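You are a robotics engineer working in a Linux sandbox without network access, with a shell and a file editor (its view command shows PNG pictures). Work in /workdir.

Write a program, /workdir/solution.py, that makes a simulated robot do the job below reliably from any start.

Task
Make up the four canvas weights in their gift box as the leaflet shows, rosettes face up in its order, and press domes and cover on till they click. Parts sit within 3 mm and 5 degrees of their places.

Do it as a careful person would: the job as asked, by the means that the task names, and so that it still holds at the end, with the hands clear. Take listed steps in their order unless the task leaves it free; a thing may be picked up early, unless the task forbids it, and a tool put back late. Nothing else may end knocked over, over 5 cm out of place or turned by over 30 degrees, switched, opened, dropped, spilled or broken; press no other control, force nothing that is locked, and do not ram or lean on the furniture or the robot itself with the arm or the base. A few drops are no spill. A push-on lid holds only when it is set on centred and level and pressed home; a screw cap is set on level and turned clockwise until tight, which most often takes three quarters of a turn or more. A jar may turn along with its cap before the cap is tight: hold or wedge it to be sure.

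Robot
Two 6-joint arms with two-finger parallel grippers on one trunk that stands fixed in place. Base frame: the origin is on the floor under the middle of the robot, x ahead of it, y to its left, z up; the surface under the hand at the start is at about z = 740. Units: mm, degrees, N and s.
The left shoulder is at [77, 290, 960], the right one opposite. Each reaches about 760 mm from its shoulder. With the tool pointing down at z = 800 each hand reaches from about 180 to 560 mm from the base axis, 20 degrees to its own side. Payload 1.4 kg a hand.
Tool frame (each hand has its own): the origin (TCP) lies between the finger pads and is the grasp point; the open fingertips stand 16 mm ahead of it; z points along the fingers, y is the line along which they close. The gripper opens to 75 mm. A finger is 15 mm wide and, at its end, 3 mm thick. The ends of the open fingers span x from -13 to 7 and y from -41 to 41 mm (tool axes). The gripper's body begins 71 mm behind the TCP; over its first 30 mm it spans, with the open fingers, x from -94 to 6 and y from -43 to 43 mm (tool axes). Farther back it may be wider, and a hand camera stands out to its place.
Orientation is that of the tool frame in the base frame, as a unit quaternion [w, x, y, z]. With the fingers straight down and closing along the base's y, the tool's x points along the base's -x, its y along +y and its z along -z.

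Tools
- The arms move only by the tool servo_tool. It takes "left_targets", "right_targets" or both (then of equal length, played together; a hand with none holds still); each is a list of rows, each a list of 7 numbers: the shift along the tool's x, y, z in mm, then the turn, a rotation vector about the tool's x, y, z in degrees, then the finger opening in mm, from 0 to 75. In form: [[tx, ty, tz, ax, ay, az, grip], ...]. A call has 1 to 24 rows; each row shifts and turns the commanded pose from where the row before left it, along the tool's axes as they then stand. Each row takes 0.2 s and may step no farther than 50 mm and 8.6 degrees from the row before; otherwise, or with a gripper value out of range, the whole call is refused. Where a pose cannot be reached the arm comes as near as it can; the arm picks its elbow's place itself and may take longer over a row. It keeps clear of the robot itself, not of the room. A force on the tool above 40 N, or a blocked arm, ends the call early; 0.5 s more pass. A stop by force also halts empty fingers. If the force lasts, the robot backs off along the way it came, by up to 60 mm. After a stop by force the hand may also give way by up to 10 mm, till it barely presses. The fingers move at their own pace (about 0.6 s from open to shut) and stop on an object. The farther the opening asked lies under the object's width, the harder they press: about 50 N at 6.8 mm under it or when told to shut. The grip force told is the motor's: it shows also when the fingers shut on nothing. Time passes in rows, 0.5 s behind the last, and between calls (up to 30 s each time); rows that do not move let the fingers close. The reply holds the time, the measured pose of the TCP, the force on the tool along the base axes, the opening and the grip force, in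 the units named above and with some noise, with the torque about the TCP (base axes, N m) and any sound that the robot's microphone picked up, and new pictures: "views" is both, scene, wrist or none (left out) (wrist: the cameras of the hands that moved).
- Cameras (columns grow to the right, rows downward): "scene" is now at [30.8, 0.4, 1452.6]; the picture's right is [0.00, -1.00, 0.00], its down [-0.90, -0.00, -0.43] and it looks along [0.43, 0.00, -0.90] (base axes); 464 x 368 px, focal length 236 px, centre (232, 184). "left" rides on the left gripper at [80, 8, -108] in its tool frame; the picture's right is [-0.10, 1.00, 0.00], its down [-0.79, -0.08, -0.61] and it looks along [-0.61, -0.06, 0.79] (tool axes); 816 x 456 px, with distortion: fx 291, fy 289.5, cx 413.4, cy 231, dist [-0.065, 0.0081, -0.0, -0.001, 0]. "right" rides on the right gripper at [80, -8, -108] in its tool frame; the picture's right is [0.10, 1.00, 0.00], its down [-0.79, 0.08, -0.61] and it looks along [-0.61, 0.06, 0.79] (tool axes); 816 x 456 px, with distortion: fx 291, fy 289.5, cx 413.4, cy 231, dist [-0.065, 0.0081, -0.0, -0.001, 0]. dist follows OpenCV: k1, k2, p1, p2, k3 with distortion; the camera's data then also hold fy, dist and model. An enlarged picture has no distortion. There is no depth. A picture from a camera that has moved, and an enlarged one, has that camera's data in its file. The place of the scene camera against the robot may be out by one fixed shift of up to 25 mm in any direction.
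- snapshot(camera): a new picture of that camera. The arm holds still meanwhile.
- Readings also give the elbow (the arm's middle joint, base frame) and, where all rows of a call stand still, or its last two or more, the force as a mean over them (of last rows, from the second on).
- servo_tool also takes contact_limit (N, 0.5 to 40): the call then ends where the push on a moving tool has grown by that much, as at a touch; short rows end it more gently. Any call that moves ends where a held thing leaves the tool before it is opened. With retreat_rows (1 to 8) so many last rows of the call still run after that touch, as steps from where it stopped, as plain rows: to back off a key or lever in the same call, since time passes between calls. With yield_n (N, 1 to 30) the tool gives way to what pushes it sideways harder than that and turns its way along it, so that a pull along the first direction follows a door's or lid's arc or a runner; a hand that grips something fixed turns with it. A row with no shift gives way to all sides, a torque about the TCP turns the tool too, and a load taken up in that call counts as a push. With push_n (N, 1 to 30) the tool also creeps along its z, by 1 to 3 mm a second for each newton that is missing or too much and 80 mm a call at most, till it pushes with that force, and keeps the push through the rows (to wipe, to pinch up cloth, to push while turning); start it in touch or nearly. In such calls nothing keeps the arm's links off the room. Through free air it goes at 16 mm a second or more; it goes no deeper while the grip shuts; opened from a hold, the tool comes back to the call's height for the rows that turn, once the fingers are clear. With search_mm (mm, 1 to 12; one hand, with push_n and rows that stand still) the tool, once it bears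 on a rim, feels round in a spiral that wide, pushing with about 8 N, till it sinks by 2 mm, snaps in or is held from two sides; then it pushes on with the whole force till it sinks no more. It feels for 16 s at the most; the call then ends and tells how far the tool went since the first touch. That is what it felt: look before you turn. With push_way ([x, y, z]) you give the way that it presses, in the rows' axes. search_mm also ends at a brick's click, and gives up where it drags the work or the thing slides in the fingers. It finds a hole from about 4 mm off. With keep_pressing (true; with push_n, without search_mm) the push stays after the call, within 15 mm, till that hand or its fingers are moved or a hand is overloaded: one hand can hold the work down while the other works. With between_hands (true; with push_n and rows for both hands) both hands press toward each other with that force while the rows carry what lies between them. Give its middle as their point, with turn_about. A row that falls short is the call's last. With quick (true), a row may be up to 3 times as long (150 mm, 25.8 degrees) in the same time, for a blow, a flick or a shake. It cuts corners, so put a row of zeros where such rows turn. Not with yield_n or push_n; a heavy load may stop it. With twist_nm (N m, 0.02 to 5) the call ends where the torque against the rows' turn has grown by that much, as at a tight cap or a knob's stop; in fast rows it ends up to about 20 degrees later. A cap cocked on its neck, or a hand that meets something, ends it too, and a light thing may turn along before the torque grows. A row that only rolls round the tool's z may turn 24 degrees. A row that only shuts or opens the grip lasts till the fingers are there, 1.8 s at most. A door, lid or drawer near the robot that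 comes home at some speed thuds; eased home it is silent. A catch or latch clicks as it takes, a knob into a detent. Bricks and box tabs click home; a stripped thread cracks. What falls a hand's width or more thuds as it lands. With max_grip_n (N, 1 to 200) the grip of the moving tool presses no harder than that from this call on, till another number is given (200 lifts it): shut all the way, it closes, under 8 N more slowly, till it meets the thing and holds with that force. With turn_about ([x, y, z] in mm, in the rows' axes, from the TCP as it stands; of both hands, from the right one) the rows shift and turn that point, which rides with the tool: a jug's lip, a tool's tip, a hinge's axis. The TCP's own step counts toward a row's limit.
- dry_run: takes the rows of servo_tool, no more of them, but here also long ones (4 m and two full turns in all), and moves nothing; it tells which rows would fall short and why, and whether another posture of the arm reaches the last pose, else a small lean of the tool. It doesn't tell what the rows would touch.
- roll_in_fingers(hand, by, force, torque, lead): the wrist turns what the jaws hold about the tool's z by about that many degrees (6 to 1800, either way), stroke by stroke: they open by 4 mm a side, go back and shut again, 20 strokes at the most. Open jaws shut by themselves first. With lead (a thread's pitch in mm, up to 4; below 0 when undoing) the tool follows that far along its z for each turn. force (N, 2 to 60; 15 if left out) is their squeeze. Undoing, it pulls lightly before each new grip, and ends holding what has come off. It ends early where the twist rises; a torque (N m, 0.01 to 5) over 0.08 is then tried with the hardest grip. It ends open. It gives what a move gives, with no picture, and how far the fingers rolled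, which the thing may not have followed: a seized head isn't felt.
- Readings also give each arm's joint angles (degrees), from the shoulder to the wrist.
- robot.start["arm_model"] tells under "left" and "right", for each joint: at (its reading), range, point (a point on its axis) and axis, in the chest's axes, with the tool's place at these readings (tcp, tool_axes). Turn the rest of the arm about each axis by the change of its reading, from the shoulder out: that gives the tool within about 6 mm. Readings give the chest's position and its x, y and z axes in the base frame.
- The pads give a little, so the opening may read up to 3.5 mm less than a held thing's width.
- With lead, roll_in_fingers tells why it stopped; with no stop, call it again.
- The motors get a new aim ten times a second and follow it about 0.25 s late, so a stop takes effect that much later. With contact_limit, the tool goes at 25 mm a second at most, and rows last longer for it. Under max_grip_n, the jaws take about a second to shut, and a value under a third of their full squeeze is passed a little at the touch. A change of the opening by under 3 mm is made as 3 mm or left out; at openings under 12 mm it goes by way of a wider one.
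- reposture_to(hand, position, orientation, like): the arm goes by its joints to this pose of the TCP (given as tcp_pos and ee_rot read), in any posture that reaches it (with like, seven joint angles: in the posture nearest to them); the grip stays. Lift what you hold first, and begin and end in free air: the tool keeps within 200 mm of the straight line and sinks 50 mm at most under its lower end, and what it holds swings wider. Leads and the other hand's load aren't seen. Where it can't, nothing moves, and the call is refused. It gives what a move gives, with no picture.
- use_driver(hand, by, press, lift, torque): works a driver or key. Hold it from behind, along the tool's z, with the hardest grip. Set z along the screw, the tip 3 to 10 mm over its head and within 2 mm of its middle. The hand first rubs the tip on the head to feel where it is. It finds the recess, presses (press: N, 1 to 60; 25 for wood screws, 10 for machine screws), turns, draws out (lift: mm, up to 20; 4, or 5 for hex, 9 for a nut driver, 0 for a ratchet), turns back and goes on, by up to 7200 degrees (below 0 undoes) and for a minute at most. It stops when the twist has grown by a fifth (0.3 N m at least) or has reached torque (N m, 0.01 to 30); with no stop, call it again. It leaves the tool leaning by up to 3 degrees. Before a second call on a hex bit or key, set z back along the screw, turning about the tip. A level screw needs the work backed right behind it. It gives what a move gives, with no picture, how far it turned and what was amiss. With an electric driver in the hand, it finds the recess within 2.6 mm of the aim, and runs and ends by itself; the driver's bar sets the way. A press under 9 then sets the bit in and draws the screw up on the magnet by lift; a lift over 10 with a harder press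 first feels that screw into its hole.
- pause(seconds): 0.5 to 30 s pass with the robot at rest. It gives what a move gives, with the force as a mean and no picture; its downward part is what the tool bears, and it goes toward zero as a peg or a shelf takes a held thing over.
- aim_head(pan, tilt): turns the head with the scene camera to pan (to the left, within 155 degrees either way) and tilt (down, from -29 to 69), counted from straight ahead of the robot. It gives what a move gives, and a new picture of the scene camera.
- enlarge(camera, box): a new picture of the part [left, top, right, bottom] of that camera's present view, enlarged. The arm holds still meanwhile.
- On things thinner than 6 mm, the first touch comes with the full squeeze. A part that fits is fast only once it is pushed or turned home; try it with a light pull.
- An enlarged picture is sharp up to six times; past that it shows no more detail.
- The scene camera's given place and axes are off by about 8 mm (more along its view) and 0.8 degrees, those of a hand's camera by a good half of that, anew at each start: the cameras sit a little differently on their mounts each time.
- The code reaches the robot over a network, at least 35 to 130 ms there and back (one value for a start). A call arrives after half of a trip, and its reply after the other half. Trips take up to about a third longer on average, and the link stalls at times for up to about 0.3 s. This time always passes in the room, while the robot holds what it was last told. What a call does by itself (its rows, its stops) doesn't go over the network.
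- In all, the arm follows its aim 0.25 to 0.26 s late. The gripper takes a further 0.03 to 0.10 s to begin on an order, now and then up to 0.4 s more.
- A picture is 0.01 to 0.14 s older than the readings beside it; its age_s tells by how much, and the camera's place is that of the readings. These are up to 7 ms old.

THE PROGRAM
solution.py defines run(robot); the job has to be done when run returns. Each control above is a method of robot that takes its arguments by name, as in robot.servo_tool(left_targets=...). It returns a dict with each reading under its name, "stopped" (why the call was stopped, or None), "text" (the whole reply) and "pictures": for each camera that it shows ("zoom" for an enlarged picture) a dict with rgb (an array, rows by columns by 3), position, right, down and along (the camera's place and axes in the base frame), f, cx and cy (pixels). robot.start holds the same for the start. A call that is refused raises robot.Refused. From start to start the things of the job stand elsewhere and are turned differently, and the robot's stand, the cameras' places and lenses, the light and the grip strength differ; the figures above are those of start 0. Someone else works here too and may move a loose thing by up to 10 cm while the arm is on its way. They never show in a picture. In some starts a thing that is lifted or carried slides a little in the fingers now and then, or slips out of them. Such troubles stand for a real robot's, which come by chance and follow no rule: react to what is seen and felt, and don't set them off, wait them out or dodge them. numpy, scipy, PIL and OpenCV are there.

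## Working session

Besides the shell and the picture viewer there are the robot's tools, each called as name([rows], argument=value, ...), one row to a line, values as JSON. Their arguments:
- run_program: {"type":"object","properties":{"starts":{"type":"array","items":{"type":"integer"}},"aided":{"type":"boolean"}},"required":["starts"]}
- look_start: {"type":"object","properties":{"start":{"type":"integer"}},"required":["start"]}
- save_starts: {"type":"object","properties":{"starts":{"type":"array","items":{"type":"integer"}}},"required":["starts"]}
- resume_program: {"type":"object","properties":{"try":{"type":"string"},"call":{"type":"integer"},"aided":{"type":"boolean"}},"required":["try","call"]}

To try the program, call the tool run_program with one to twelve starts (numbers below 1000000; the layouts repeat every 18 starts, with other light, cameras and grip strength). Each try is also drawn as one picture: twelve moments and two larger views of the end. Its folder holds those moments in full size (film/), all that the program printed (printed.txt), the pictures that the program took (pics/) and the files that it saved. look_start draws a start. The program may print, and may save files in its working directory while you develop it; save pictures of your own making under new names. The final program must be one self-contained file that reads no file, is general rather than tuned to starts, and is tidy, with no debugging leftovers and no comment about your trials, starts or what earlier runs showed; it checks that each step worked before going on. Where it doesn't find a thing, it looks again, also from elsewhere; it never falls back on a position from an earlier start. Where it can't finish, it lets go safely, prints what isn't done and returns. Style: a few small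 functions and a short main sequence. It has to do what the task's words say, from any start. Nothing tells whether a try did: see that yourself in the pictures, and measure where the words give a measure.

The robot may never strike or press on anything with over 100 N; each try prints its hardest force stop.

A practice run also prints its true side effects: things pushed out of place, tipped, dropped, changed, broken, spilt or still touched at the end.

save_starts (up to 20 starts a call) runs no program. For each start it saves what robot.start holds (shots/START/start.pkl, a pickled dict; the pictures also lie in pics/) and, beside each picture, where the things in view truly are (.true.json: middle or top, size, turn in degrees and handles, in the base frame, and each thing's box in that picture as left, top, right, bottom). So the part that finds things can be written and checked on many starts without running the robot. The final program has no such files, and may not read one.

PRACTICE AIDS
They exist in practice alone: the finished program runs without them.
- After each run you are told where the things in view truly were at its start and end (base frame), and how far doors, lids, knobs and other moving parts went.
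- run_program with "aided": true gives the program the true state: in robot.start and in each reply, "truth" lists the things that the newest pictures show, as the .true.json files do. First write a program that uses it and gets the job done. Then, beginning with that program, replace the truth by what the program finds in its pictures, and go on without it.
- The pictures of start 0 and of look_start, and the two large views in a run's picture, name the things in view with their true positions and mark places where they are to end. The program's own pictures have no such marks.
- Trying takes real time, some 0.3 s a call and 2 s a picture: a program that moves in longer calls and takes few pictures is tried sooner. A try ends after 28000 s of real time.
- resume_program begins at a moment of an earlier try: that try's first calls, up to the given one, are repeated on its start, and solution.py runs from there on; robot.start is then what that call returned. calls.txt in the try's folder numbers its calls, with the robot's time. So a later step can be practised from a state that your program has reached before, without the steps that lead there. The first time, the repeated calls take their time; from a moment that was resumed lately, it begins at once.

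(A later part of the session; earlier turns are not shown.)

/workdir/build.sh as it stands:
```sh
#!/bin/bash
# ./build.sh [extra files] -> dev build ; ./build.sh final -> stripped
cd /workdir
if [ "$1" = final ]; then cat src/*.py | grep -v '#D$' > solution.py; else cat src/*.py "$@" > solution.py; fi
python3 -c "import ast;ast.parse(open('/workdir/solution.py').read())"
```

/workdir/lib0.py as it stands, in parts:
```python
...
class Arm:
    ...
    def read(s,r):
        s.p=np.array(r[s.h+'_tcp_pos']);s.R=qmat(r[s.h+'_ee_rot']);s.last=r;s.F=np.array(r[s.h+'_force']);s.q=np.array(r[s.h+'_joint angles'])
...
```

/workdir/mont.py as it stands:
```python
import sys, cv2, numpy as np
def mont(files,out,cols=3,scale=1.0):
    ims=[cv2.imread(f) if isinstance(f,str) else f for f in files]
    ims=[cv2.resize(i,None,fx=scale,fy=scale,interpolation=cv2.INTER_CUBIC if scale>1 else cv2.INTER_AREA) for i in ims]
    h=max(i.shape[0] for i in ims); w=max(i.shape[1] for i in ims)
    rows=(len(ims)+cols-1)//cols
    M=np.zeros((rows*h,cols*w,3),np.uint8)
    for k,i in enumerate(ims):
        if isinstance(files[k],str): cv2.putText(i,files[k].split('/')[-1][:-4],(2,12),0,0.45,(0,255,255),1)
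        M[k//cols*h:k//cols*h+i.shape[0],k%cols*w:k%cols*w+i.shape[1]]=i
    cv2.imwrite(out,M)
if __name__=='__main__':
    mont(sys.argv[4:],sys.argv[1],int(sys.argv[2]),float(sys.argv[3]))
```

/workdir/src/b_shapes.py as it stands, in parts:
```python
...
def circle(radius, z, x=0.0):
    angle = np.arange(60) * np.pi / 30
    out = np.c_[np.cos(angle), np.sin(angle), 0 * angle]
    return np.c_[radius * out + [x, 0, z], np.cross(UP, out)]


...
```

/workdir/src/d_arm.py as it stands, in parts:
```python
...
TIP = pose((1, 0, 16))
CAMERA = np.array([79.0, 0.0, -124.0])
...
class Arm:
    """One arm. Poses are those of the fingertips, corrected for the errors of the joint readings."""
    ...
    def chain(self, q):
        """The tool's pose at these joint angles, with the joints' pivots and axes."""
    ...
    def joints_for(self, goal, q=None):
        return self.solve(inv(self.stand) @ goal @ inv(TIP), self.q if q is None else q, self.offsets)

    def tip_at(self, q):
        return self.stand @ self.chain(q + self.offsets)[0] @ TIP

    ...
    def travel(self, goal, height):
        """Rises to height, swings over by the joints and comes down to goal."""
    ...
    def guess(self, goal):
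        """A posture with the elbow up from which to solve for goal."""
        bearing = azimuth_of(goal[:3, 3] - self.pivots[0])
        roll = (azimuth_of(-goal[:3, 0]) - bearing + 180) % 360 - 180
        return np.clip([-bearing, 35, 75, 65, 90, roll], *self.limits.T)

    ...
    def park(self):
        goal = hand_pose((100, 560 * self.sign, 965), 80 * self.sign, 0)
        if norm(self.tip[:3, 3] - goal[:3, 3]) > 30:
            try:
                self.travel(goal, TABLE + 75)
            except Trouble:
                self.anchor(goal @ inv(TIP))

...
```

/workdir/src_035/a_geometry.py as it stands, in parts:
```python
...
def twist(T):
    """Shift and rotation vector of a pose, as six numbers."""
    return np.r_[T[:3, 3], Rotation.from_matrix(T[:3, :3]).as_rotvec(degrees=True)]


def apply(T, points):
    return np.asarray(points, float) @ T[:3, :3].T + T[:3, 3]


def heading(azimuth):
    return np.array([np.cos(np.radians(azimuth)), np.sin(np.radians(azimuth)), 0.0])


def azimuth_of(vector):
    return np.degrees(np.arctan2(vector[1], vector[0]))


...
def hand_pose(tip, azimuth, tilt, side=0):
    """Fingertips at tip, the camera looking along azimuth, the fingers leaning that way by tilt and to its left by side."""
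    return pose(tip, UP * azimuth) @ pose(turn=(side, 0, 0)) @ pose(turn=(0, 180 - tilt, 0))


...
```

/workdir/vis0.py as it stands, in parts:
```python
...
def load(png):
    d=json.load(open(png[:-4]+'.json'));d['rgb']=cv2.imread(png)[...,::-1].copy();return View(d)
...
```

```bash
cd /workdir; grep -n "stopped\|out of reach" runs/039_start46/trace.txt | cut -c1-420 | head; cat runs/041*/printed.txt | cut -c1-900
```

```text
83:141 v27 l rows11 g66 [210.2, 44.8, 820.5] F[2.9, -1.3, -1.1] w66.1 gf0 q[56.9, 22.3, 0.0, 115.8, 39.3, 87.2, 7.0] {'left hand out of reach, a': "row 10 (row 10: the arm would meet the robot's body; short by 14.0 mm and 0.0 degrees)"}
89:156 v27 l rows2 g66 [204.9, 53.9, 814.2] F[-0.8, 1.4, 0.3] w66.1 gf0 q[56.7, 31.6, 0.0, 106.2, 51.6, 87.2, 7.6] {'left hand out of reach, a': "row 1 (row 1: the arm would meet the robot's body; short by 6.0 mm and 1.0 degrees)"}
95:171 v27 l rows3 g66 [216.4, 61.0, 816.8] F[0.3, -0.1, 0.5] w66.1 gf0 q[59.8, 30.1, 0.0, 107.5, 50.7, 91.4, -14.4] {'left hand out of reach, a': "row 2 (row 2: the arm would meet the robot's body; short by 25.0 mm and 6.0 degrees)"}
101:186 v27 l rows3 g66 [218.4, 67.9, 818.2] F[0.0, 0.1, -0.4] w66.1 gf0 q[56.9, 19.6, 0.0, 120.1, 37.9, 87.4, -18.0] {'left hand out of reach, a': "row 2 (row 2: the arm would meet the robot's body; short by 25.0 mm and 6.0 degrees)"}
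242:368 v54 l rows13 g0 [453.4, 65.9, 820.0] F[1.8, -1.0, -0.2] w10.5 gf0 q[33.2, 53.6, 0.0, 62.3, 61.6, 86.3, -43.4] {'stopped': 'stopped in row 7 (left hand): the held thing left the tool; the commanded pose is now the measured one', 'stopped in row 7 (left ha': 'the held thing left the tool; the commanded pose is now the measured one'}
left hand would fall short: row 4, 5, 7 (row 4: the arm would meet the robot's body; short by 17.0 mm and 0.0 degrees; no clear posture reaches the last pose from here; it does with the tool turned by [1.0, 15.0, 0.0] degrees about the base axes)
{'stopped': None, 'left hand would fall short': "row 4, 5, 7 (row 4: the arm would meet the robot's body; short by 17.0 mm and 0.0 degrees; no clear posture reaches the last pose from here; it does with the tool turned by [1.0, 15.0, 0.0] degrees about the base axes)", 'pictures': {}}
```

```bash
cd /workdir && cat > exp26.py <<'EOF'
def run(robot):
    import re,time
    robot.start['pictures'].update(left=None,right=None);a=Arm(robot,'left');Arm(robot,'right').park();a.travel(hand_pose((380,150,860),-20,0),860)
    rng=np.random.default_rng(1);out=[];t0=time.time()
    while len(out)<700:
        roll=rng.uniform(-110,110);tilt=rng.choice([0,0,10,-12,20,-24,28,35,41]);z=rng.choice([745,765,800,820])
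        end=np.array([rng.uniform(60,260),rng.uniform(-300,480),z]);d=heading(rng.uniform(-40,40))
        if rng.random()<0.25: end=np.array([rng.uniform(200,330),rng.uniform(-400,-100),z]);d=heading(rng.uniform(20,90))
        P=[];Q=[];q=None
        for s in np.arange(19,-1,-1)*11:
            p=end+d*s;T=hand_pose(p,azimuth_of(p-a.pivots[0])+roll,tilt)
            q,miss=a.joints_for(T,a.guess(T))
            room=min((q-a.limits[:,0]).min(),(a.limits[:,1]-q).min())
            if miss>0.3 or room<3 or q[2]<22:
                if P: break
                continue
            P.append(T);Q.append(q)
        if len(P)<6: continue
        way=[a.tip_at(q) for q in np.linspace(a.q,Q[0],5)[1:-1]]
        rows=[];c=a.command
        for T in way+P:
            T=T@inv(TIP);rows.append([*map(float,twist(inv(c)@T)),66.]);c=T
        try: r=robot.dry_run(left_targets=rows)
        except robot.Refused as e: print(e);continue
        out.append((P,Q,r.get('left hand would fall short')))
        if len(out)%50==0: pickle.dump(out,open('dry.pkl','wb'))
    pickle.dump(out,open('dry.pkl','wb'));pickle.dump({k:v for k,v in a.__dict__.items() if k not in('robot','reply')},open('arm.pkl','wb'))
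EOF
./build.sh xdev.py exp26.py
```

```text
(no output)
```

resume_program(try="039_start49", call=1)

```text
start 49: the program ran to its end; ended at 110 s after 704 calls; force stops 0; side effects: none; picture: runs/042_start49/film.png
truly, at the start (base frame, mm): gift box base middle [340.0, -67.0, 748.0], turned -88.0 degrees; weight shell middle [211.0, 152.0, 750.0], turned -82.0 degrees; steel slug middle [341.0, 183.0, 746.0], turned 94.0 degrees; rosette disc middle [377.0, -317.0, 757.0], turned -75.0 degrees; weight shell middle [363.0, 106.0, 750.0], turned 97.0 degrees; steel slug middle [531.0, 96.0, 746.0], turned -117.0 degrees; rosette disc middle [292.0, -267.0, 757.0], turned -75.0 degrees; weight shell middle [288.0, 104.0, 750.0], turned -18.0 degrees; steel slug middle [449.0, 217.0, 746.0], turned 141.0 degrees; rosette disc middle [359.0, -249.0, 757.0], turned -75.0 degrees; weight shell middle [248.0, 6.0, 750.0], turned 146.0 degrees; steel slug middle [435.0, 100.0, 746.0], turned 50.0 degrees; rosette disc middle [310.0, -335.0, 757.0], turned -75.0 degrees; gold-rimmed dome middle [246.0, -86.0, 749.0], turned 156.0 degrees; gold-rimmed dome middle [523.0, -277.0, 749.0], turned 71.0 degrees; gold-rimmed dome middle [204.0, -270.0, 749.0], turned -125.0 degrees
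truly, at the end (base frame, mm): gift box base middle [340.0, -67.0, 748.0], turned -88.0 degrees; weight shell middle [211.0, 152.0, 750.0], turned -82.0 degrees; steel slug middle [341.0, 183.0, 746.0], turned 94.0 degrees; rosette disc middle [377.0, -317.0, 757.0], turned -75.0 degrees; weight shell middle [363.0, 106.0, 750.0], turned 97.0 degrees; steel slug middle [531.0, 96.0, 746.0], turned -117.0 degrees; rosette disc middle [292.0, -267.0, 757.0], turned -75.0 degrees; weight shell middle [288.0, 104.0, 750.0], turned -18.0 degrees; steel slug middle [449.0, 217.0, 746.0], turned 141.0 degrees; rosette disc middle [359.0, -249.0, 757.0], turned -75.0 degrees; weight shell middle [248.0, 6.0, 750.0], turned 146.0 degrees; steel slug middle [435.0, 100.0, 746.0], turned 50.0 degrees; rosette disc middle [310.0, -335.0, 757.0], turned -75.0 degrees; gold-rimmed dome middle [246.0, -86.0, 749.0], turned 156.0 degrees; gold-rimmed dome middle [523.0, -277.0, 749.0], turned 71.0 degrees; gold-rimmed dome middle [204.0, -270.0, 749.0], turned -125.0 degrees
```

```bash
cd /workdir && cat dv.py; cat > m_dry.py <<'EOF'
from dv import *
import re,collections
out=pickle.load(open('runs/042_start49/dry.pkl','rb'))
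a=Arm.__new__(Arm);a.__dict__.update(pickle.load(open('runs/042_start49/arm.pkl','rb')))
S=[];C=collections.Counter()
for P,Q,msg in out:
    fails=[];why=''
    if msg:
        fails=[int(x) for x in re.findall(r'\d+',msg.split('(')[0])];why=msg.split(': ')[1].split(';')[0]
    C[why,bool(fails) and fails[0]<=3]+=1
    for k,(T,q) in enumerate(zip(P,Q)):
        bad=(k+4) in fails
        S.append((T,q,bad,why))
print(C)
print([m for _,_,m in out[:12]])
pickle.dump(S,open('tmp/dry_s.pkl','wb'))
print(a.pivots,a.axes,a.limits,a.zero)
EOF
python3 m_dry.py
```

```text
import glob,json,pickle,sys,time
exec(''.join(open(f).read() for f in sorted(glob.glob('/workdir/src/*.py')))+open('/workdir/xdev.py').read())
from mont import mont
def loadpic(png):
    d=json.load(open(png[:-4]+'.json'));d['rgb']=cv2.imread(png)[...,::-1].copy();return d
def true_things(s): 
    out={}
    for c in ('scene','left','right'):
        for t in json.load(open('/workdir/shots/%d/pics/000_%s.true.json'%(s%18,c)))['things']: out[tuple(t['centre'])]=t
    return list(out.values())
Counter({("the arm would meet the robot's body", False): 484, ('', False): 213, ("the arm would meet the robot's body", True): 3})
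["row 10, 11, 12, 13, 14, 15, 16, 17, 18, 19, 20, 21, 22, 23 (row 10: the arm would meet the robot's body; short by 8.0 mm and 2.0 degrees; no clear posture reaches the last pose from here)", "row 14, 15, 16, 17, 18, 19, 20, 21, 22, 23 (row 14: the arm would meet the robot's body; short by 7.0 mm and 1.0 degrees; no clear posture reaches the last pose from here)", "row 20, 21, 22, 23 (row 20: the arm would meet the robot's body; short by 7.0 mm and 1.0 degrees; no clear posture reaches the last pose from here; it does with the tool turned by [20.0, 20.0, -10.0] degrees about the base axes)", "row 17, 18, 19 (row 17: the arm would meet the robot's body; short by 11.0 mm and 1.0 degrees; no clear posture reaches the last pose from here)", "row 15, 16, 17, 18, 19, 20, 21, 22, 23 (row 15: the arm would meet the robot's body; short by 8.0 mm and 0.0 degrees; no clear posture reaches the last pose from here; it does with the tool turned by [-23.0, 19.0, -4.0] degrees about the base axes)", "row 15, 16, 17, 18, 19, 20, 21, 22, 23 (row 15: the arm would meet the robot's body; short by 4.0 mm and 0.0 degrees; no clear posture reaches the last pose from here; it does with the tool turned by [15.0, 26.0, 0.0] degrees about the base axes)", "row 22, 23 (row 22: the arm would meet the robot's body; short by 13.0 mm and 2.0 degrees; no clear posture reaches the last pose from here)", None, "row 15, 16, 17, 18, 19 (row 15: the arm would meet the robot's body; short by 8.0 mm and 1.0 degrees; no clear posture reaches the last pose from here; it does with the tool turned by [-13.0, 19.0, -20.0] degrees about the base axes)", None, "row 11, 12, 13, 14, 15, 16, 17, 18, 19, 20, 21, 22, 23 (row 11: the arm would meet the robot's body; short by 10.0 mm and 0.0 degrees; no clear posture reaches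 the last pose from here)", "row 9, 10, 11, 12, 13, 14, 15, 16, 17, 18, 19, 20, 21, 22, 23 (row 9: the arm would meet the robot's body; short by 5.0 mm and 1.0 degrees; no clear posture reaches the last pose from here)"]
[[  60.   300.2  919.2]
 [  74.4  286.3  960.1]
 [ 128.9  233.7 1213. ]
 [ 310.2   58.9 1197.6]
 [ 338.9   31.2 1123.8]
 [ 310.5   58.4 1088.3]] [[ 0.   0.  -1. ]
 [ 0.7  0.7  0. ]
 [ 0.7  0.7  0. ]
 [ 0.7  0.7  0. ]
 [ 0.7 -0.7  0. ]
 [-0.   0.   1. ]] [[-148.  173.]
 [ -88.  118.]
 [   2.  175.]
 [ -88.   88.]
 [   2.  178.]
 [-118.  118.]] [44.  16.7 90.6 72.4 89.7 43.7]
```

```bash
cd /workdir && cat > m_dry2.py <<'EOF'
from dv import *
S=pickle.load(open('tmp/dry_s.pkl','rb'))
a=Arm.__new__(Arm);a.__dict__.update(pickle.load(open('runs/042_start49/arm.pkl','rb')))
im=np.full((900,1800,3),255,np.uint8)
def px(p,k): return int(k*450+225-(p[1]-100)*0.5*1.0),int(600-p[0]*1.2)
import itertools
im=np.full((1000,1800,3),255,np.uint8)
def px(p,k): return int((k%2)*900+450-(p[1]-100)),int((k//2)*500+420-p[0])
prev=None
for T,q,bad,why in S:
    _,piv,_=a.chain(q)
    if prev is not None and bad and not prev[2] and norm(prev[0][:3,3]-T[:3,3])<12:
        for k,p in enumerate((T[:3,3],apply(T,CAMERA),piv[5],piv[3])): cv2.circle(im,px(p,k),3,(0,0,255),-1)
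    if not bad:
        for k,p in enumerate((T[:3,3],apply(T,CAMERA),piv[5],piv[3])): cv2.circle(im,px(p,k),1,(0,160,0),-1)
    prev=(T,q,bad)
for k in range(4):
    cv2.circle(im,px((0,0),k),5,(0,0,0),-1);cv2.circle(im,px((60,300),k),5,(255,0,0),-1);cv2.circle(im,px((60,-300),k),5,(255,0,0),-1)
    cv2.putText(im,('tip','camera','wrist5','wrist3')[k],px((380,500),k),0,0.8,(0,0,0))
cv2.imwrite('/tmp/d.png',im)
EOF
python3 m_dry2.py
```

```text
(no output)
```

View /tmp/d.png

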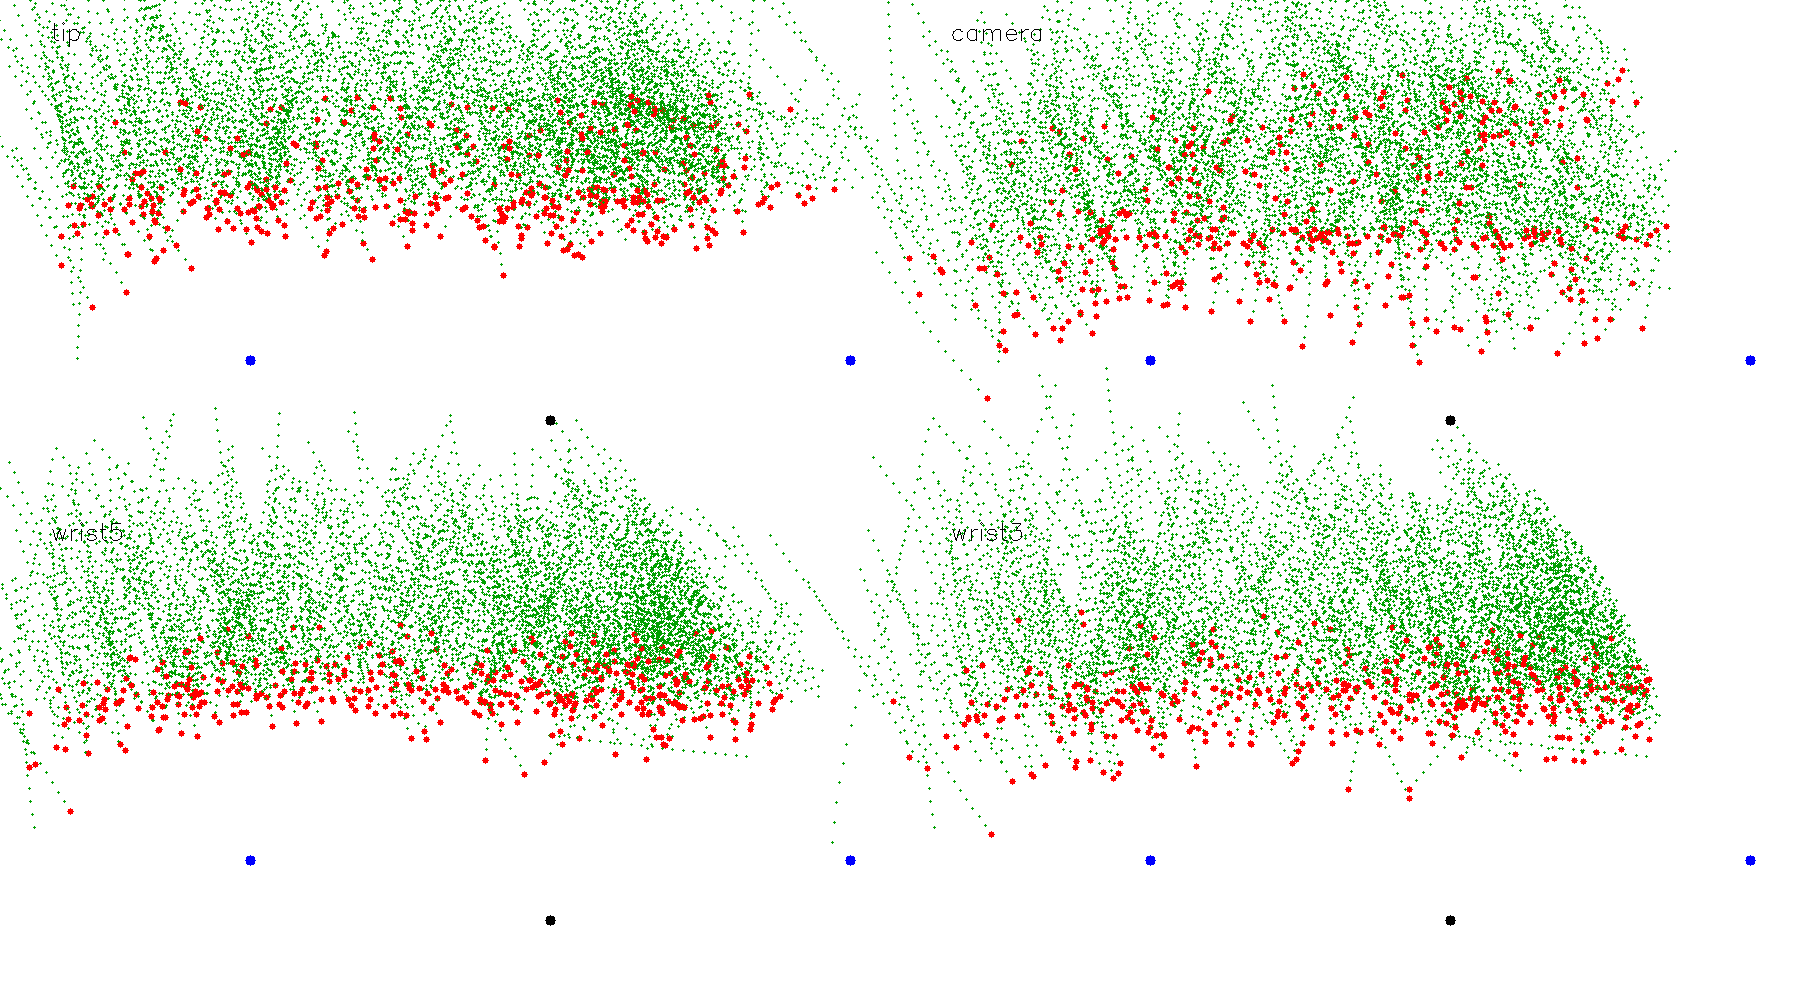

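```bash
cd /workdir && cat > m_dry3.py <<'EOF'
from dv import *
S=pickle.load(open('tmp/dry_s.pkl','rb'))
a=Arm.__new__(Arm);a.__dict__.update(pickle.load(open('runs/042_start49/arm.pkl','rb')))
# keep up to first failure in each line
keep=[];dead=False;prev=None
for s in S:
    new=prev is None or norm(prev[0][:3,3]-s[0][:3,3])>12
    if new: dead=0
    if s[2]: dead+=1
    if dead<=3 and (s[2] or not dead): keep.append(s)
    prev=s
T=np.array([s[0] for s in keep]);bad=np.array([s[2] for s in keep]);print(len(T),bad.sum())
def gap(x,n,box):
    x0,z0,L,hx,hz=x[:5];g=[]
    for k in range(n):
        p=x[5+4*k:8+4*k];r=x[8+4*k]
        for sy in (1,):
            X=T[:,:3,:3]@p+T[:,:3,3]
            d=np.c_[np.maximum(X[:,0]-x0,0),np.maximum(abs(X[:,1])-L,0),np.maximum(abs(X[:,2]-z0)-abs(hz)*box,0)]
            g.append(norm(d,axis=1)-r)
    return np.min(g,0)
from scipy.optimize import minimize
rng=np.random.default_rng(0)
for box in (0,1):
  for n,init in ((2,[(79,0,-124,80),(-40,0,-150,100)]),(3,[(79,0,-124,80),(-60,0,-150,100),(0,0,-200,100)]),(5,[(79,0,-124,80),(-60,30,-120,80),(-60,-30,-120,80),(-44,0,-220,100),(0,0,-80,80)])):
    best=None
    for t in range(4):
        x=np.r_[80,920,380,0,30,np.ravel(init)]+rng.normal(size=5+4*n)*10*(t>0);x0=x.copy()
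        def res(x):
            g=gap(x,n,box)*np.where(bad,-1,1);return np.r_[np.log1p(np.exp(np.clip(-g/2,-30,200))),(x-x0)*0.003]
        r=least_squares(res,x,loss='soft_l1',max_nfev=80)
        if best is None or r.cost<best.cost: best=r
    g=gap(best.x,n,box);print(box,n,round(best.cost),'err',((g<0)!=bad).sum(),'worst bad',np.sort(g[bad])[-5:],'worst free',np.sort(g[~bad])[:5]);print(best.x[:5],best.x[5:].reshape(-1,4))
EOF
python3 m_dry3.py
```

```text
10011 1357
0 2 805 err 363 worst bad [16.5 17.8 19.2 25.1 27.7] worst free [-21.6 -20.6 -20.5 -20.2 -19.9]
[146.8 840.7 413.9  -5.4  26.8] [[  74.     8.  -139.6   43.3]
 [ -36.3   -1.3  -83.7   88.6]]
0 3 609 err 329 worst bad [20.8 22.  24.2 27.1 33.4] worst free [-14.4 -14.4 -12.9 -12.5 -12.1]
[137.7 838.2 409.2  -7.1  36.2] [[ -26.    23.2  -65.8   75.8]
 [ -35.8  -18.3  -81.7   85.3]
 [  79.5    7.  -141.3   47.4]]
0 5 283 err 174 worst bad [16.6 17.8 20.1 25.3 27.8] worst free [-15.4 -10.9  -9.5  -8.3  -8.3]
[138.3 836.6 410.3  -4.7  35.9] [[  61.9   10.2 -155.2   44.7]
 [ -21.6   28.6  -64.2   69.9]
 [ -68.2  -33.2  -84.3   62.6]
 [  88.3    7.1 -135.6   40.5]
 [ -19.   -27.5  -60.6   66.7]]
1 2 543 err 895 worst bad [ 6.2  6.4  6.4 10.9 11.6] worst free [-0.7 -0.7 -0.7 -0.7 -0.7]
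[242.  874.6 490.8 -10.7  47.3] [[   4.9   17.2 -139.4   -0.5]
 [ -43.     6.4  -94.2    0.7]]
1 3 562 err 313 worst bad [15.1 16.4 19.2 19.3 27.1] worst free [-24.3 -18.  -17.  -16.3 -14.8]
[182.1 827.1 440.1  -0.  -34.8] [[ -12.4  -29.7  -51.5   12.1]
 [ -41.1    1.3  -88.8   52. ]
 [  76.7    9.6 -126.6    5.1]]
1 5 202 err 137 worst bad [14.7 20.  20.9 25.  25.9] worst free [-14.8  -5.6  -5.4  -5.3  -5.1]
[153.7 828.3 421.7  10.2  23.6] [[ -17.8  -31.1  -60.2   44. ]
 [ -49.9   15.2  -99.1   64.7]
 [ -79.2  -46.6  -78.5   28.5]
 [  83.4    8.7 -135.4   25.9]
 [  -6.5   38.9  -49.6   31.4]]
```

```bash
cd /workdir && cat > m_dry4.py <<'EOF'
exec(open('m_dry3.py').read().split('def gap')[0])
def gap(x,n):
    x0,z0,L,hz=x[:4];g=[]
    for k in range(n):
        r=x[7+4*k]
        for sy in (1,-1) if k else (1,):
            p=x[4+4*k:7+4*k]*(1,sy,1)
            X=T[:,:3,:3]@p+T[:,:3,3]
            d=np.c_[X[:,0]-x0,abs(X[:,1])-L,abs(X[:,2]-z0)-abs(hz)]
            g.append(norm(np.maximum(d,0),axis=1)+np.minimum(d.max(1),0)-r)
    return np.min(g,0)
rng=np.random.default_rng(0)
for n,init in ((3,[(80,8,-135,30),(-20,30,-60,40),(-60,25,-95,50)]),(4,[(80,8,-135,30),(-20,30,-60,40),(-60,25,-95,50),(-44,0,-200,50)]),(5,[(80,8,-135,30),(-20,30,-60,40),(-60,25,-95,50),(-44,0,-200,50),(0,35,-20,20)])):
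    best=None
    for t in range(6):
        x=np.r_[150,830,420,25,np.ravel(init)]+rng.normal(size=4+4*n)*8*(t>0);x0=x.copy()
        def res(x):
            g=gap(x,n)*np.where(bad,-1,1);return np.r_[np.log1p(np.exp(np.clip(-g/2,-30,200))),(x-x0)*0.003]
        r=least_squares(res,x,loss='soft_l1',max_nfev=80)
        if best is None or r.cost<best.cost: best=r
    g=gap(best.x,n);print(n,round(best.cost),'err',((g<0)!=bad).sum(),'worst bad',np.sort(g[bad])[-12:],'worst free',np.sort(g[~bad])[:5]);print(best.x[:4],best.x[4:].reshape(-1,4))
    for i in np.argsort(-g*bad)[:6]: print('   ',T[i,:3,3],keep[i][1],g[i])
EOF
python3 m_dry4.py
```

```text
10011 1357
3 213 err 152 worst bad [ 7.9  9.4  9.7 10.6 11.3 12.5 13.9 16.4 20.1 20.9 24.2 27.1] worst free [-15.1  -8.   -7.1  -6.   -5.7]
[154.2 829.2 422.3  22.9] [[  82.9    8.8 -135.4   25.9]
 [ -16.6   31.6  -58.7   42.5]
 [ -79.    44.1  -80.1   30.3]]
    [216.7 359.8 820. ] [-20.  -14.3 150.6  33.9  88.2 -10.4] 27.055970499245014
    [211.1 239.9 820. ] [ 21.6  -3.7 143.2  40.5  90.    0.7] 24.2085192921028
    [230.8 283.7 800. ] [  6.1 -21.5 161.6  20.   91.7   4.6] 20.902556137248627
    [220.7 288.2 800. ] [  4.9 -25.1 163.3  21.8  91.7   4.6] 20.10494364574277
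    [205.8 361.3 820. ] [-21.9 -16.9 152.3  34.8  88.2 -10.4] 16.357559684309642
    [201.7 234.3 820. ] [ 24.8  -5.2 144.5  40.7  90.    0.7] 13.907977295209704
4 213 err 153 worst bad [ 7.9  9.3  9.6 10.6 11.3 12.5 13.9 16.3 20.1 20.9 24.2 27. ] worst free [-15.2  -8.   -7.1  -6.   -5.8]
[154.3 829.1 422.4  23.1] [[  82.9    8.8 -135.5   25.7]
 [ -16.6   31.5  -58.9   42.4]
 [ -79.3   44.6  -79.9   29.7]
 [ -50.8   -4.1 -200.1   38.1]]
    [216.7 359.8 820. ] [-20.  -14.3 150.6  33.9  88.2 -10.4] 27.017798417956143
    [211.1 239.9 820. ] [ 21.6  -3.7 143.2  40.5  90.    0.7] 24.197128090827576
    [230.8 283.7 800. ] [  6.1 -21.5 161.6  20.   91.7   4.6] 20.911709168611413
    [220.7 288.2 800. ] [  4.9 -25.1 163.3  21.8  91.7   4.6] 20.051834710113376
    [205.8 361.3 820. ] [-21.9 -16.9 152.3  34.8  88.2 -10.4] 16.31900089772988
    [201.7 234.3 820. ] [ 24.8  -5.2 144.5  40.7  90.    0.7] 13.895750862288793
5 178 err 134 worst bad [ 5.4  6.   6.   7.3  7.7  9.7 11.  14.1 18.8 20.2 20.8 26.1] worst free [-12.2  -7.1  -7.1  -6.2  -6.2]
[152.9 830.6 422.7  23.7] [[  83.2    8.8 -137.8   25.9]
 [ -20.1   31.3  -66.5   45.5]
 [ -80.3   46.2  -81.5   29.5]
 [ -44.    -0.  -200.    50. ]
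 [  23.2   40.8  -30.4    3.2]]
    [216.7 359.8 820. ] [-20.  -14.3 150.6  33.9  88.2 -10.4] 26.147300467098603
    [230.8 283.7 800. ] [  6.1 -21.5 161.6  20.   91.7   4.6] 20.818100843078913
    [220.7 288.2 800. ] [  4.9 -25.1 163.3  21.8  91.7   4.6] 20.195859103857508
    [211.1 239.9 820. ] [ 21.6  -3.7 143.2  40.5  90.    0.7] 18.77045279445872
    [205.8 361.3 820. ] [-21.9 -16.9 152.3  34.8  88.2 -10.4] 14.083764589455683
    [226.9 402.8 820. ] [-30.8 -27.7 161.5  18.3  91.6   3. ] 11.04372023553774
```

```bash
cd /workdir
cat m_slip.py; python3 m_slip.py runs/033_* runs/035_* runs/039_* 2>&1 | cut -c1-220 | head -50; grep -n "left the tool" runs/03[359]_*/trace.txt | cut -c1-150
```

```text
import re,glob,sys
for d in sorted(sum([glob.glob('/workdir/runs/%s_start*'%a) for a in sys.argv[1:]],[])):
    name=None;ev=[]
    for l in open(d+'/log.txt'):
        m=re.search(r'== (\w+) (-?\d+)',l)
        if m: name=m[1]+m[2]
        if '== cover' in l: name='cover'
        if 'left the tool' in l or 'not in the fingers' in l: ev.append('%s:%s DROP%s'%(l.split('|')[0],name,'' if 'left the' in l else '?'))
        for m in re.finditer(r'held=\[([^\]]*)\] sup=([\d.]+)',l):
            v=[float(x) for x in m[1].split()]
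            if (float(m[2])>.7 or len(v)>4) and v[2]<-2.5 and abs(v[0])<1.5+2*(len(v)>4): ev.append('%s:%s %s'%(l.split('|')[0],name,v[:4]))
    if ev: print(d[14:],'; '.join(ev[:6]))
runs/035_start36/trace.txt:572:789 v108 l rows1 g0 [379.4, 100.3, 793.8] F[-1.4, 0.7, 0.4] w0.0 gf0 q[21.0, 58.7, 0.0, 68.7, 71.1, 72.8, 32.5] {'stopp
runs/035_start40/trace.txt:257:338 v53 l rows21 g0 [390.3, 64.3, 821.6] F[1.3, -0.2, -0.3] w17.0 gf0 q[34.9, 50.4, 0.0, 69.5, 64.2, 91.4, 11.2] {'stop
runs/035_start44/trace.txt:110:166 v25 l rows24 g0 [228.2, 572.5, 951.9] F[-0.3, -0.7, -1.1] w31.6 gf0 q[-54.1, 17.7, 0.0, 90.4, 70.1, 92.0, -23.6] {'
runs/039_start46/trace.txt:242:368 v54 l rows13 g0 [453.4, 65.9, 820.0] F[1.8, -1.0, -0.2] w10.5 gf0 q[33.2, 53.6, 0.0, 62.3, 61.6, 86.3, -43.4] {'sto
runs/039_start57/trace.txt:198:273 v49 l rows24 g0 [543.9, 263.0, 813.2] F[-1.2, 0.7, -0.3] w18.5 gf0 q[-1.0, 56.2, 0.0, 59.9, 64.6, 89.4, 90.3] {'sto
```

```bash
cd /workdir && python3 m_slip.py 033 035 039 2>&1 | cut -c1-260 | head -50; sed -n 192,200p runs/039_start57/trace.txt | cut -c1-200;  sed -n 238,244p runs/039_start46/trace.txt | cut -c1-200; sed -n 252,258p runs/035_start40/trace.txt | cut -c1-200
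```

```text
033_start37 35:slug-84 [0.2, -0.0, -3.6, 1.0]
033_start41 122:cover [-0.5, 0.0, -3.0, 0.2]; 130:cover [-1.6, 7.2, -4.4, 13.1]; 140:cover [0.3, -0.7, -6.4, 0.9]; 150:cover [-0.1, 0.0, -3.5, -0.3]; 166:cover [1.7, -1.8, -6.4, -0.6]
033_start48 19:shell-28 [1.1, 0.2, -4.6, -2.8]; 146:cover [-0.8, -0.7, -4.5, 0.0]
033_start51 147:cover [1.6, -2.4, -5.8, -0.9]
035_start36 71:slug84 DROP?; 76:slug84 DROP?; 81:slug84 DROP?; 86:slug84 DROP?; 91:slug84 DROP?; 96:slug84 DROP?
035_start40 53:slug84 DROP
035_start42 14:shell-84 [-0.0, -0.1, -4.4, 0.0]
035_start43 147:cover [1.5, -0.6, -2.8, -0.6]
035_start44 25:shell-28 DROP
039_start46 23:shell-28 [0.4, -0.0, -6.0, -1.4]; 54:slug28 DROP
039_start57 49:slug-28 DROP
264 v47 l rows2 g48 [558.5, 290.7, 762.6] F[-2.1, -0.6, -0.3] w48.1 gf0 q[-3.9, 60.7, 0.0, 63.1, 55.8, 89.8, 100.4] 
266 v48 l rows2 g48 [558.6, 289.8, 762.9] F[-1.6, -0.2, 0.4] w48.1 gf0 q[-3.9, 60.7, 0.0, 63.1, 55.8, 89.7, 100.4] 
267 v48 l rows2 g48 [558.8, 289.4, 763.1] F[-3.8, 0.0, -0.2] w48.1 gf0 q[-3.9, 60.7, 0.0, 63.0, 55.8, 89.6, 100.2] 
269 v49 l rows1 g-1 [559.0, 290.1, 763.3] F[0.1, -0.1, -0.1] w48.1 gf0 q[-4.0, 60.7, 0.0, 63.0, 55.8, 89.6, 100.2] 
270 v49 l rows1 g0 [559.0, 290.6, 763.3] F[-0.4, 0.5, -0.2] w28.9 gf16 q[-4.0, 60.7, 0.0, 63.0, 55.8, 89.6, 100.2] 
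271 v49 l rows3 g0 [556.0, 289.9, 773.3] F[1.1, -0.6, -1.9] w28.9 gf16 q[-4.0, 59.8, 0.0, 62.3, 58.2, 89.6, 100.2] 
273 v49 l rows24 g0 [543.9, 263.0, 813.2] F[-1.2, 0.7, -0.3] w18.5 gf0 q[-1.0, 56.2, 0.0, 59.9, 64.6, 89.4, 90.3] {'stopped': 'stopped in row 6 (left hand): the held thing left the tool; the commanded
274 v49 l rows1 g-1 [544.1, 263.6, 812.7] F[0.9, 0.2, 1.2] w5.9 gf0 q[-1.1, 56.3, 0.0, 59.9, 64.5, 89.4, 90.3] 
275 v49 l rows1 g-1 [544.1, 263.9, 812.8] F[-0.6, -0.5, -0.5] w0.0 gf11 q[-1.1, 56.3, 0.0, 59.9, 64.5, 89.4, 90.3] 
362 v53 l rows2 g48 [491.3, 151.7, 763.5] F[-0.1, -0.4, -0.6] w47.9 gf0 q[22.0, 56.9, 0.0, 69.7, 51.0, 86.6, -49.7] 
364 v54 l rows1 g-1 [491.5, 152.4, 763.3] F[-0.1, 0.0, -0.4] w47.9 gf0 q[21.9, 56.9, 0.0, 69.7, 51.0, 86.7, -49.8] 
365 v54 l rows1 g0 [491.4, 152.6, 763.2] F[-1.5, 0.6, -0.6] w29.0 gf17 q[21.9, 56.9, 0.0, 69.7, 51.0, 86.7, -49.8] 
366 v54 l rows3 g0 [490.0, 153.6, 774.4] F[1.4, -0.8, -1.4] w29.0 gf16 q[21.8, 55.8, 0.0, 69.1, 53.1, 86.6, -49.8] 
368 v54 l rows13 g0 [453.4, 65.9, 820.0] F[1.8, -1.0, -0.2] w10.5 gf0 q[33.2, 53.6, 0.0, 62.3, 61.6, 86.3, -43.4] {'stopped': 'stopped in row 7 (left hand): the held thing left the tool; the commanded
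369 v54 l rows1 g-1 [453.6, 66.3, 820.1] F[1.2, 0.2, -0.4] w0.0 gf7 q[33.2, 53.7, 0.0, 62.3, 61.7, 86.4, -43.4] 
370 v54 l rows1 g-1 [453.6, 66.5, 820.3] F[-0.4, 0.1, -0.6] w0.0 gf7 q[33.1, 53.7, 0.0, 62.3, 61.7, 86.4, -43.4] 
331 v52 l rows2 g48 [382.4, 59.9, 766.6] F[0.1, -0.1, 0.9] w48.1 gf0 q[37.4, 54.0, 0.0, 76.0, 53.3, 91.1, -2.9] 
332 v52 l rows2 g48 [383.0, 60.8, 765.2] F[-0.8, -0.9, -0.1] w48.1 gf0 q[37.3, 54.2, 0.0, 76.0, 53.2, 91.1, -2.9] 
334 v53 l rows1 g-1 [382.6, 60.4, 765.1] F[-0.3, -0.3, 0.0] w48.1 gf0 q[37.4, 54.2, 0.0, 76.1, 53.2, 91.1, -3.0] 
335 v53 l rows1 g0 [382.5, 59.9, 765.1] F[-0.2, -0.5, 0.0] w29.0 gf17 q[37.5, 54.2, 0.0, 76.1, 53.1, 91.1, -3.0] 
336 v53 l rows3 g0 [382.9, 62.8, 776.6] F[-0.2, -0.8, -1.5] w29.0 gf16 q[37.1, 53.2, 0.0, 75.1, 55.5, 91.1, -3.2] 
338 v53 l rows21 g0 [390.3, 64.3, 821.6] F[1.3, -0.2, -0.3] w17.0 gf0 q[34.9, 50.4, 0.0, 69.5, 64.2, 91.4, 11.2] {'stopped': 'stopped in row 5 (left hand): the held thing left the tool; the commanded 
339 v53 l rows1 g-1 [389.8, 64.1, 821.6] F[-1.2, -0.5, 0.2] w0.0 gf7 q[34.9, 50.4, 0.0, 69.5, 64.2, 91.2, 11.2] 
```

```bash
cd /workdir && grep -n -A6 "^KINDS" src_035/f_table.py; ls runs/039_start47 | grep -E "red|yellow" | head -5; cat m_ov.py; cat m_plan.py; ls runs/039_start47/film
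```

```text
8:KINDS = {**dict.fromkeys(COLOURS, Kind(DISC, 1, 18.5, 6, 0.7, 0.7, 26, 4, 30, 2.2, 0.7)),
9-         "shell": Kind(SHELL, 4, 24, 20, 8.5, 1.5, 10, 6, 16, 2, 0.75),
10-         "dome": Kind(DOME, 4, 24, 18.5, 4.5, 1.2, 26, 4, 27, 3, 0.45),
11-         "slug": Kind(SLUG, 4, 15, 12, 7, 1.2, 14, 11, 30, 3, 0.25),
12-         "cover": Kind(COVER, 1, 30, COVER_SIZE[2], 45, 2, 8, 8, 16, 6, 0.38)}
13-Plan = namedtuple("Plan", "cost arm tilt azimuth")
14-TILTS = (0, 10, -12, 20, -24, 28, 35, 41)
v075_yellow.jpg
v075_yellow.pkl
v076_yellow.jpg
v076_yellow.pkl
v083_red.jpg
from dv import *
ims=[]
for f in sys.argv[3:]:
    im=cv2.imread(f);im=(255*(im/255.)**.6).astype(np.uint8);h,w=im.shape[:2];k=int(sys.argv[2]);im=im[:,max(0,w//2-k):w//2+k];cv2.putText(im,f.split('/')[-1][:-4],(2,12),0,.45,(0,255,255),1);ims.append(im)
mont(ims,'/tmp/m.jpg',int(sys.argv[1]))
from dv import *
class R: start=pickle.load(open('shots/15/start.pkl','rb'))
arms=[Arm(R,'left'),Arm(R,'right')]
for s in map(int,sys.argv[1:]):
    t0=time.time();V=[View(loadpic(f)) for f in sorted(glob.glob('runs/017_start%d/pics/*zoom.png'%s))]
    tb=Table.__new__(Table);tb.placed=[];c=Map(V,(150,-550),(790,550));b=find_box(c);B,sup=fit(c,BOX,b,(10,10,20,.5,.5,2),reaches=(5,4,3,2,2))
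    t=[t for t in true_things(s) if 'box' in t['name']][0];tb.box=pose([*t['centre'][:2],TABLE],UP*t['yaw'])
    corr=pose(tb.box[:3,3]-B[:3,3]);V=[View(loadpic(f),corr) for f in sorted(glob.glob('runs/017_start%d/pics/*zoom.png'%s))];c=Map(V,(150,-550),(790,550))
    tb.find_leaflet(c);tb.loose=tb.find_parts(c);tb.cover=tb.find_cover(c);P=np.array([t['centre'][:2] for t in true_things(s)])
    out='%d corr %s %.2f n%d err %s cover %s |'%(s,corr[:3,3],sup,len(tb.loose),np.sort([norm(P-p.T[:2,3],axis=1).min() for p in tb.loose])[-2:],tb.cover[:2,3])
    for stage in ('shell','slug','disc','dome'):
        for k in range(4):
            name=COLOURS[k] if stage=='disc' else stage;seat=pose((POCKETS[k],0,KINDS[name].seat));g=(tb.box@seat)[:3,3]
            p=min([p for p in tb.loose if p.name==name],key=lambda p:norm(p.T[:3,3]-g));pl=tb.plan(arms,p,g)
            out+=' %s'%('X' if pl[0]==np.inf else '%s%d:%.0f'%(pl[1].side[0],pl[2],pl[0]));tb.loose.remove(p);tb.placed.append(Part(name,seat))
        out+=' |'
    print(out,'%.0fs'%(time.time()-t0))
00_0s.png
01_40s.png
02_83s.png
03_122s.png
04_172s.png
05_256s.png
06_352s.png
07_492s.png
08_683s.png
09_799s.png
10_935s.png
11_1056s.png
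```

```bash
cd /workdir && python3 m_ov.py 3 300 $(ls runs/039_start47/v0{75,76,77,78,83,84}_*.jpg)
```

```text
(no output)
```

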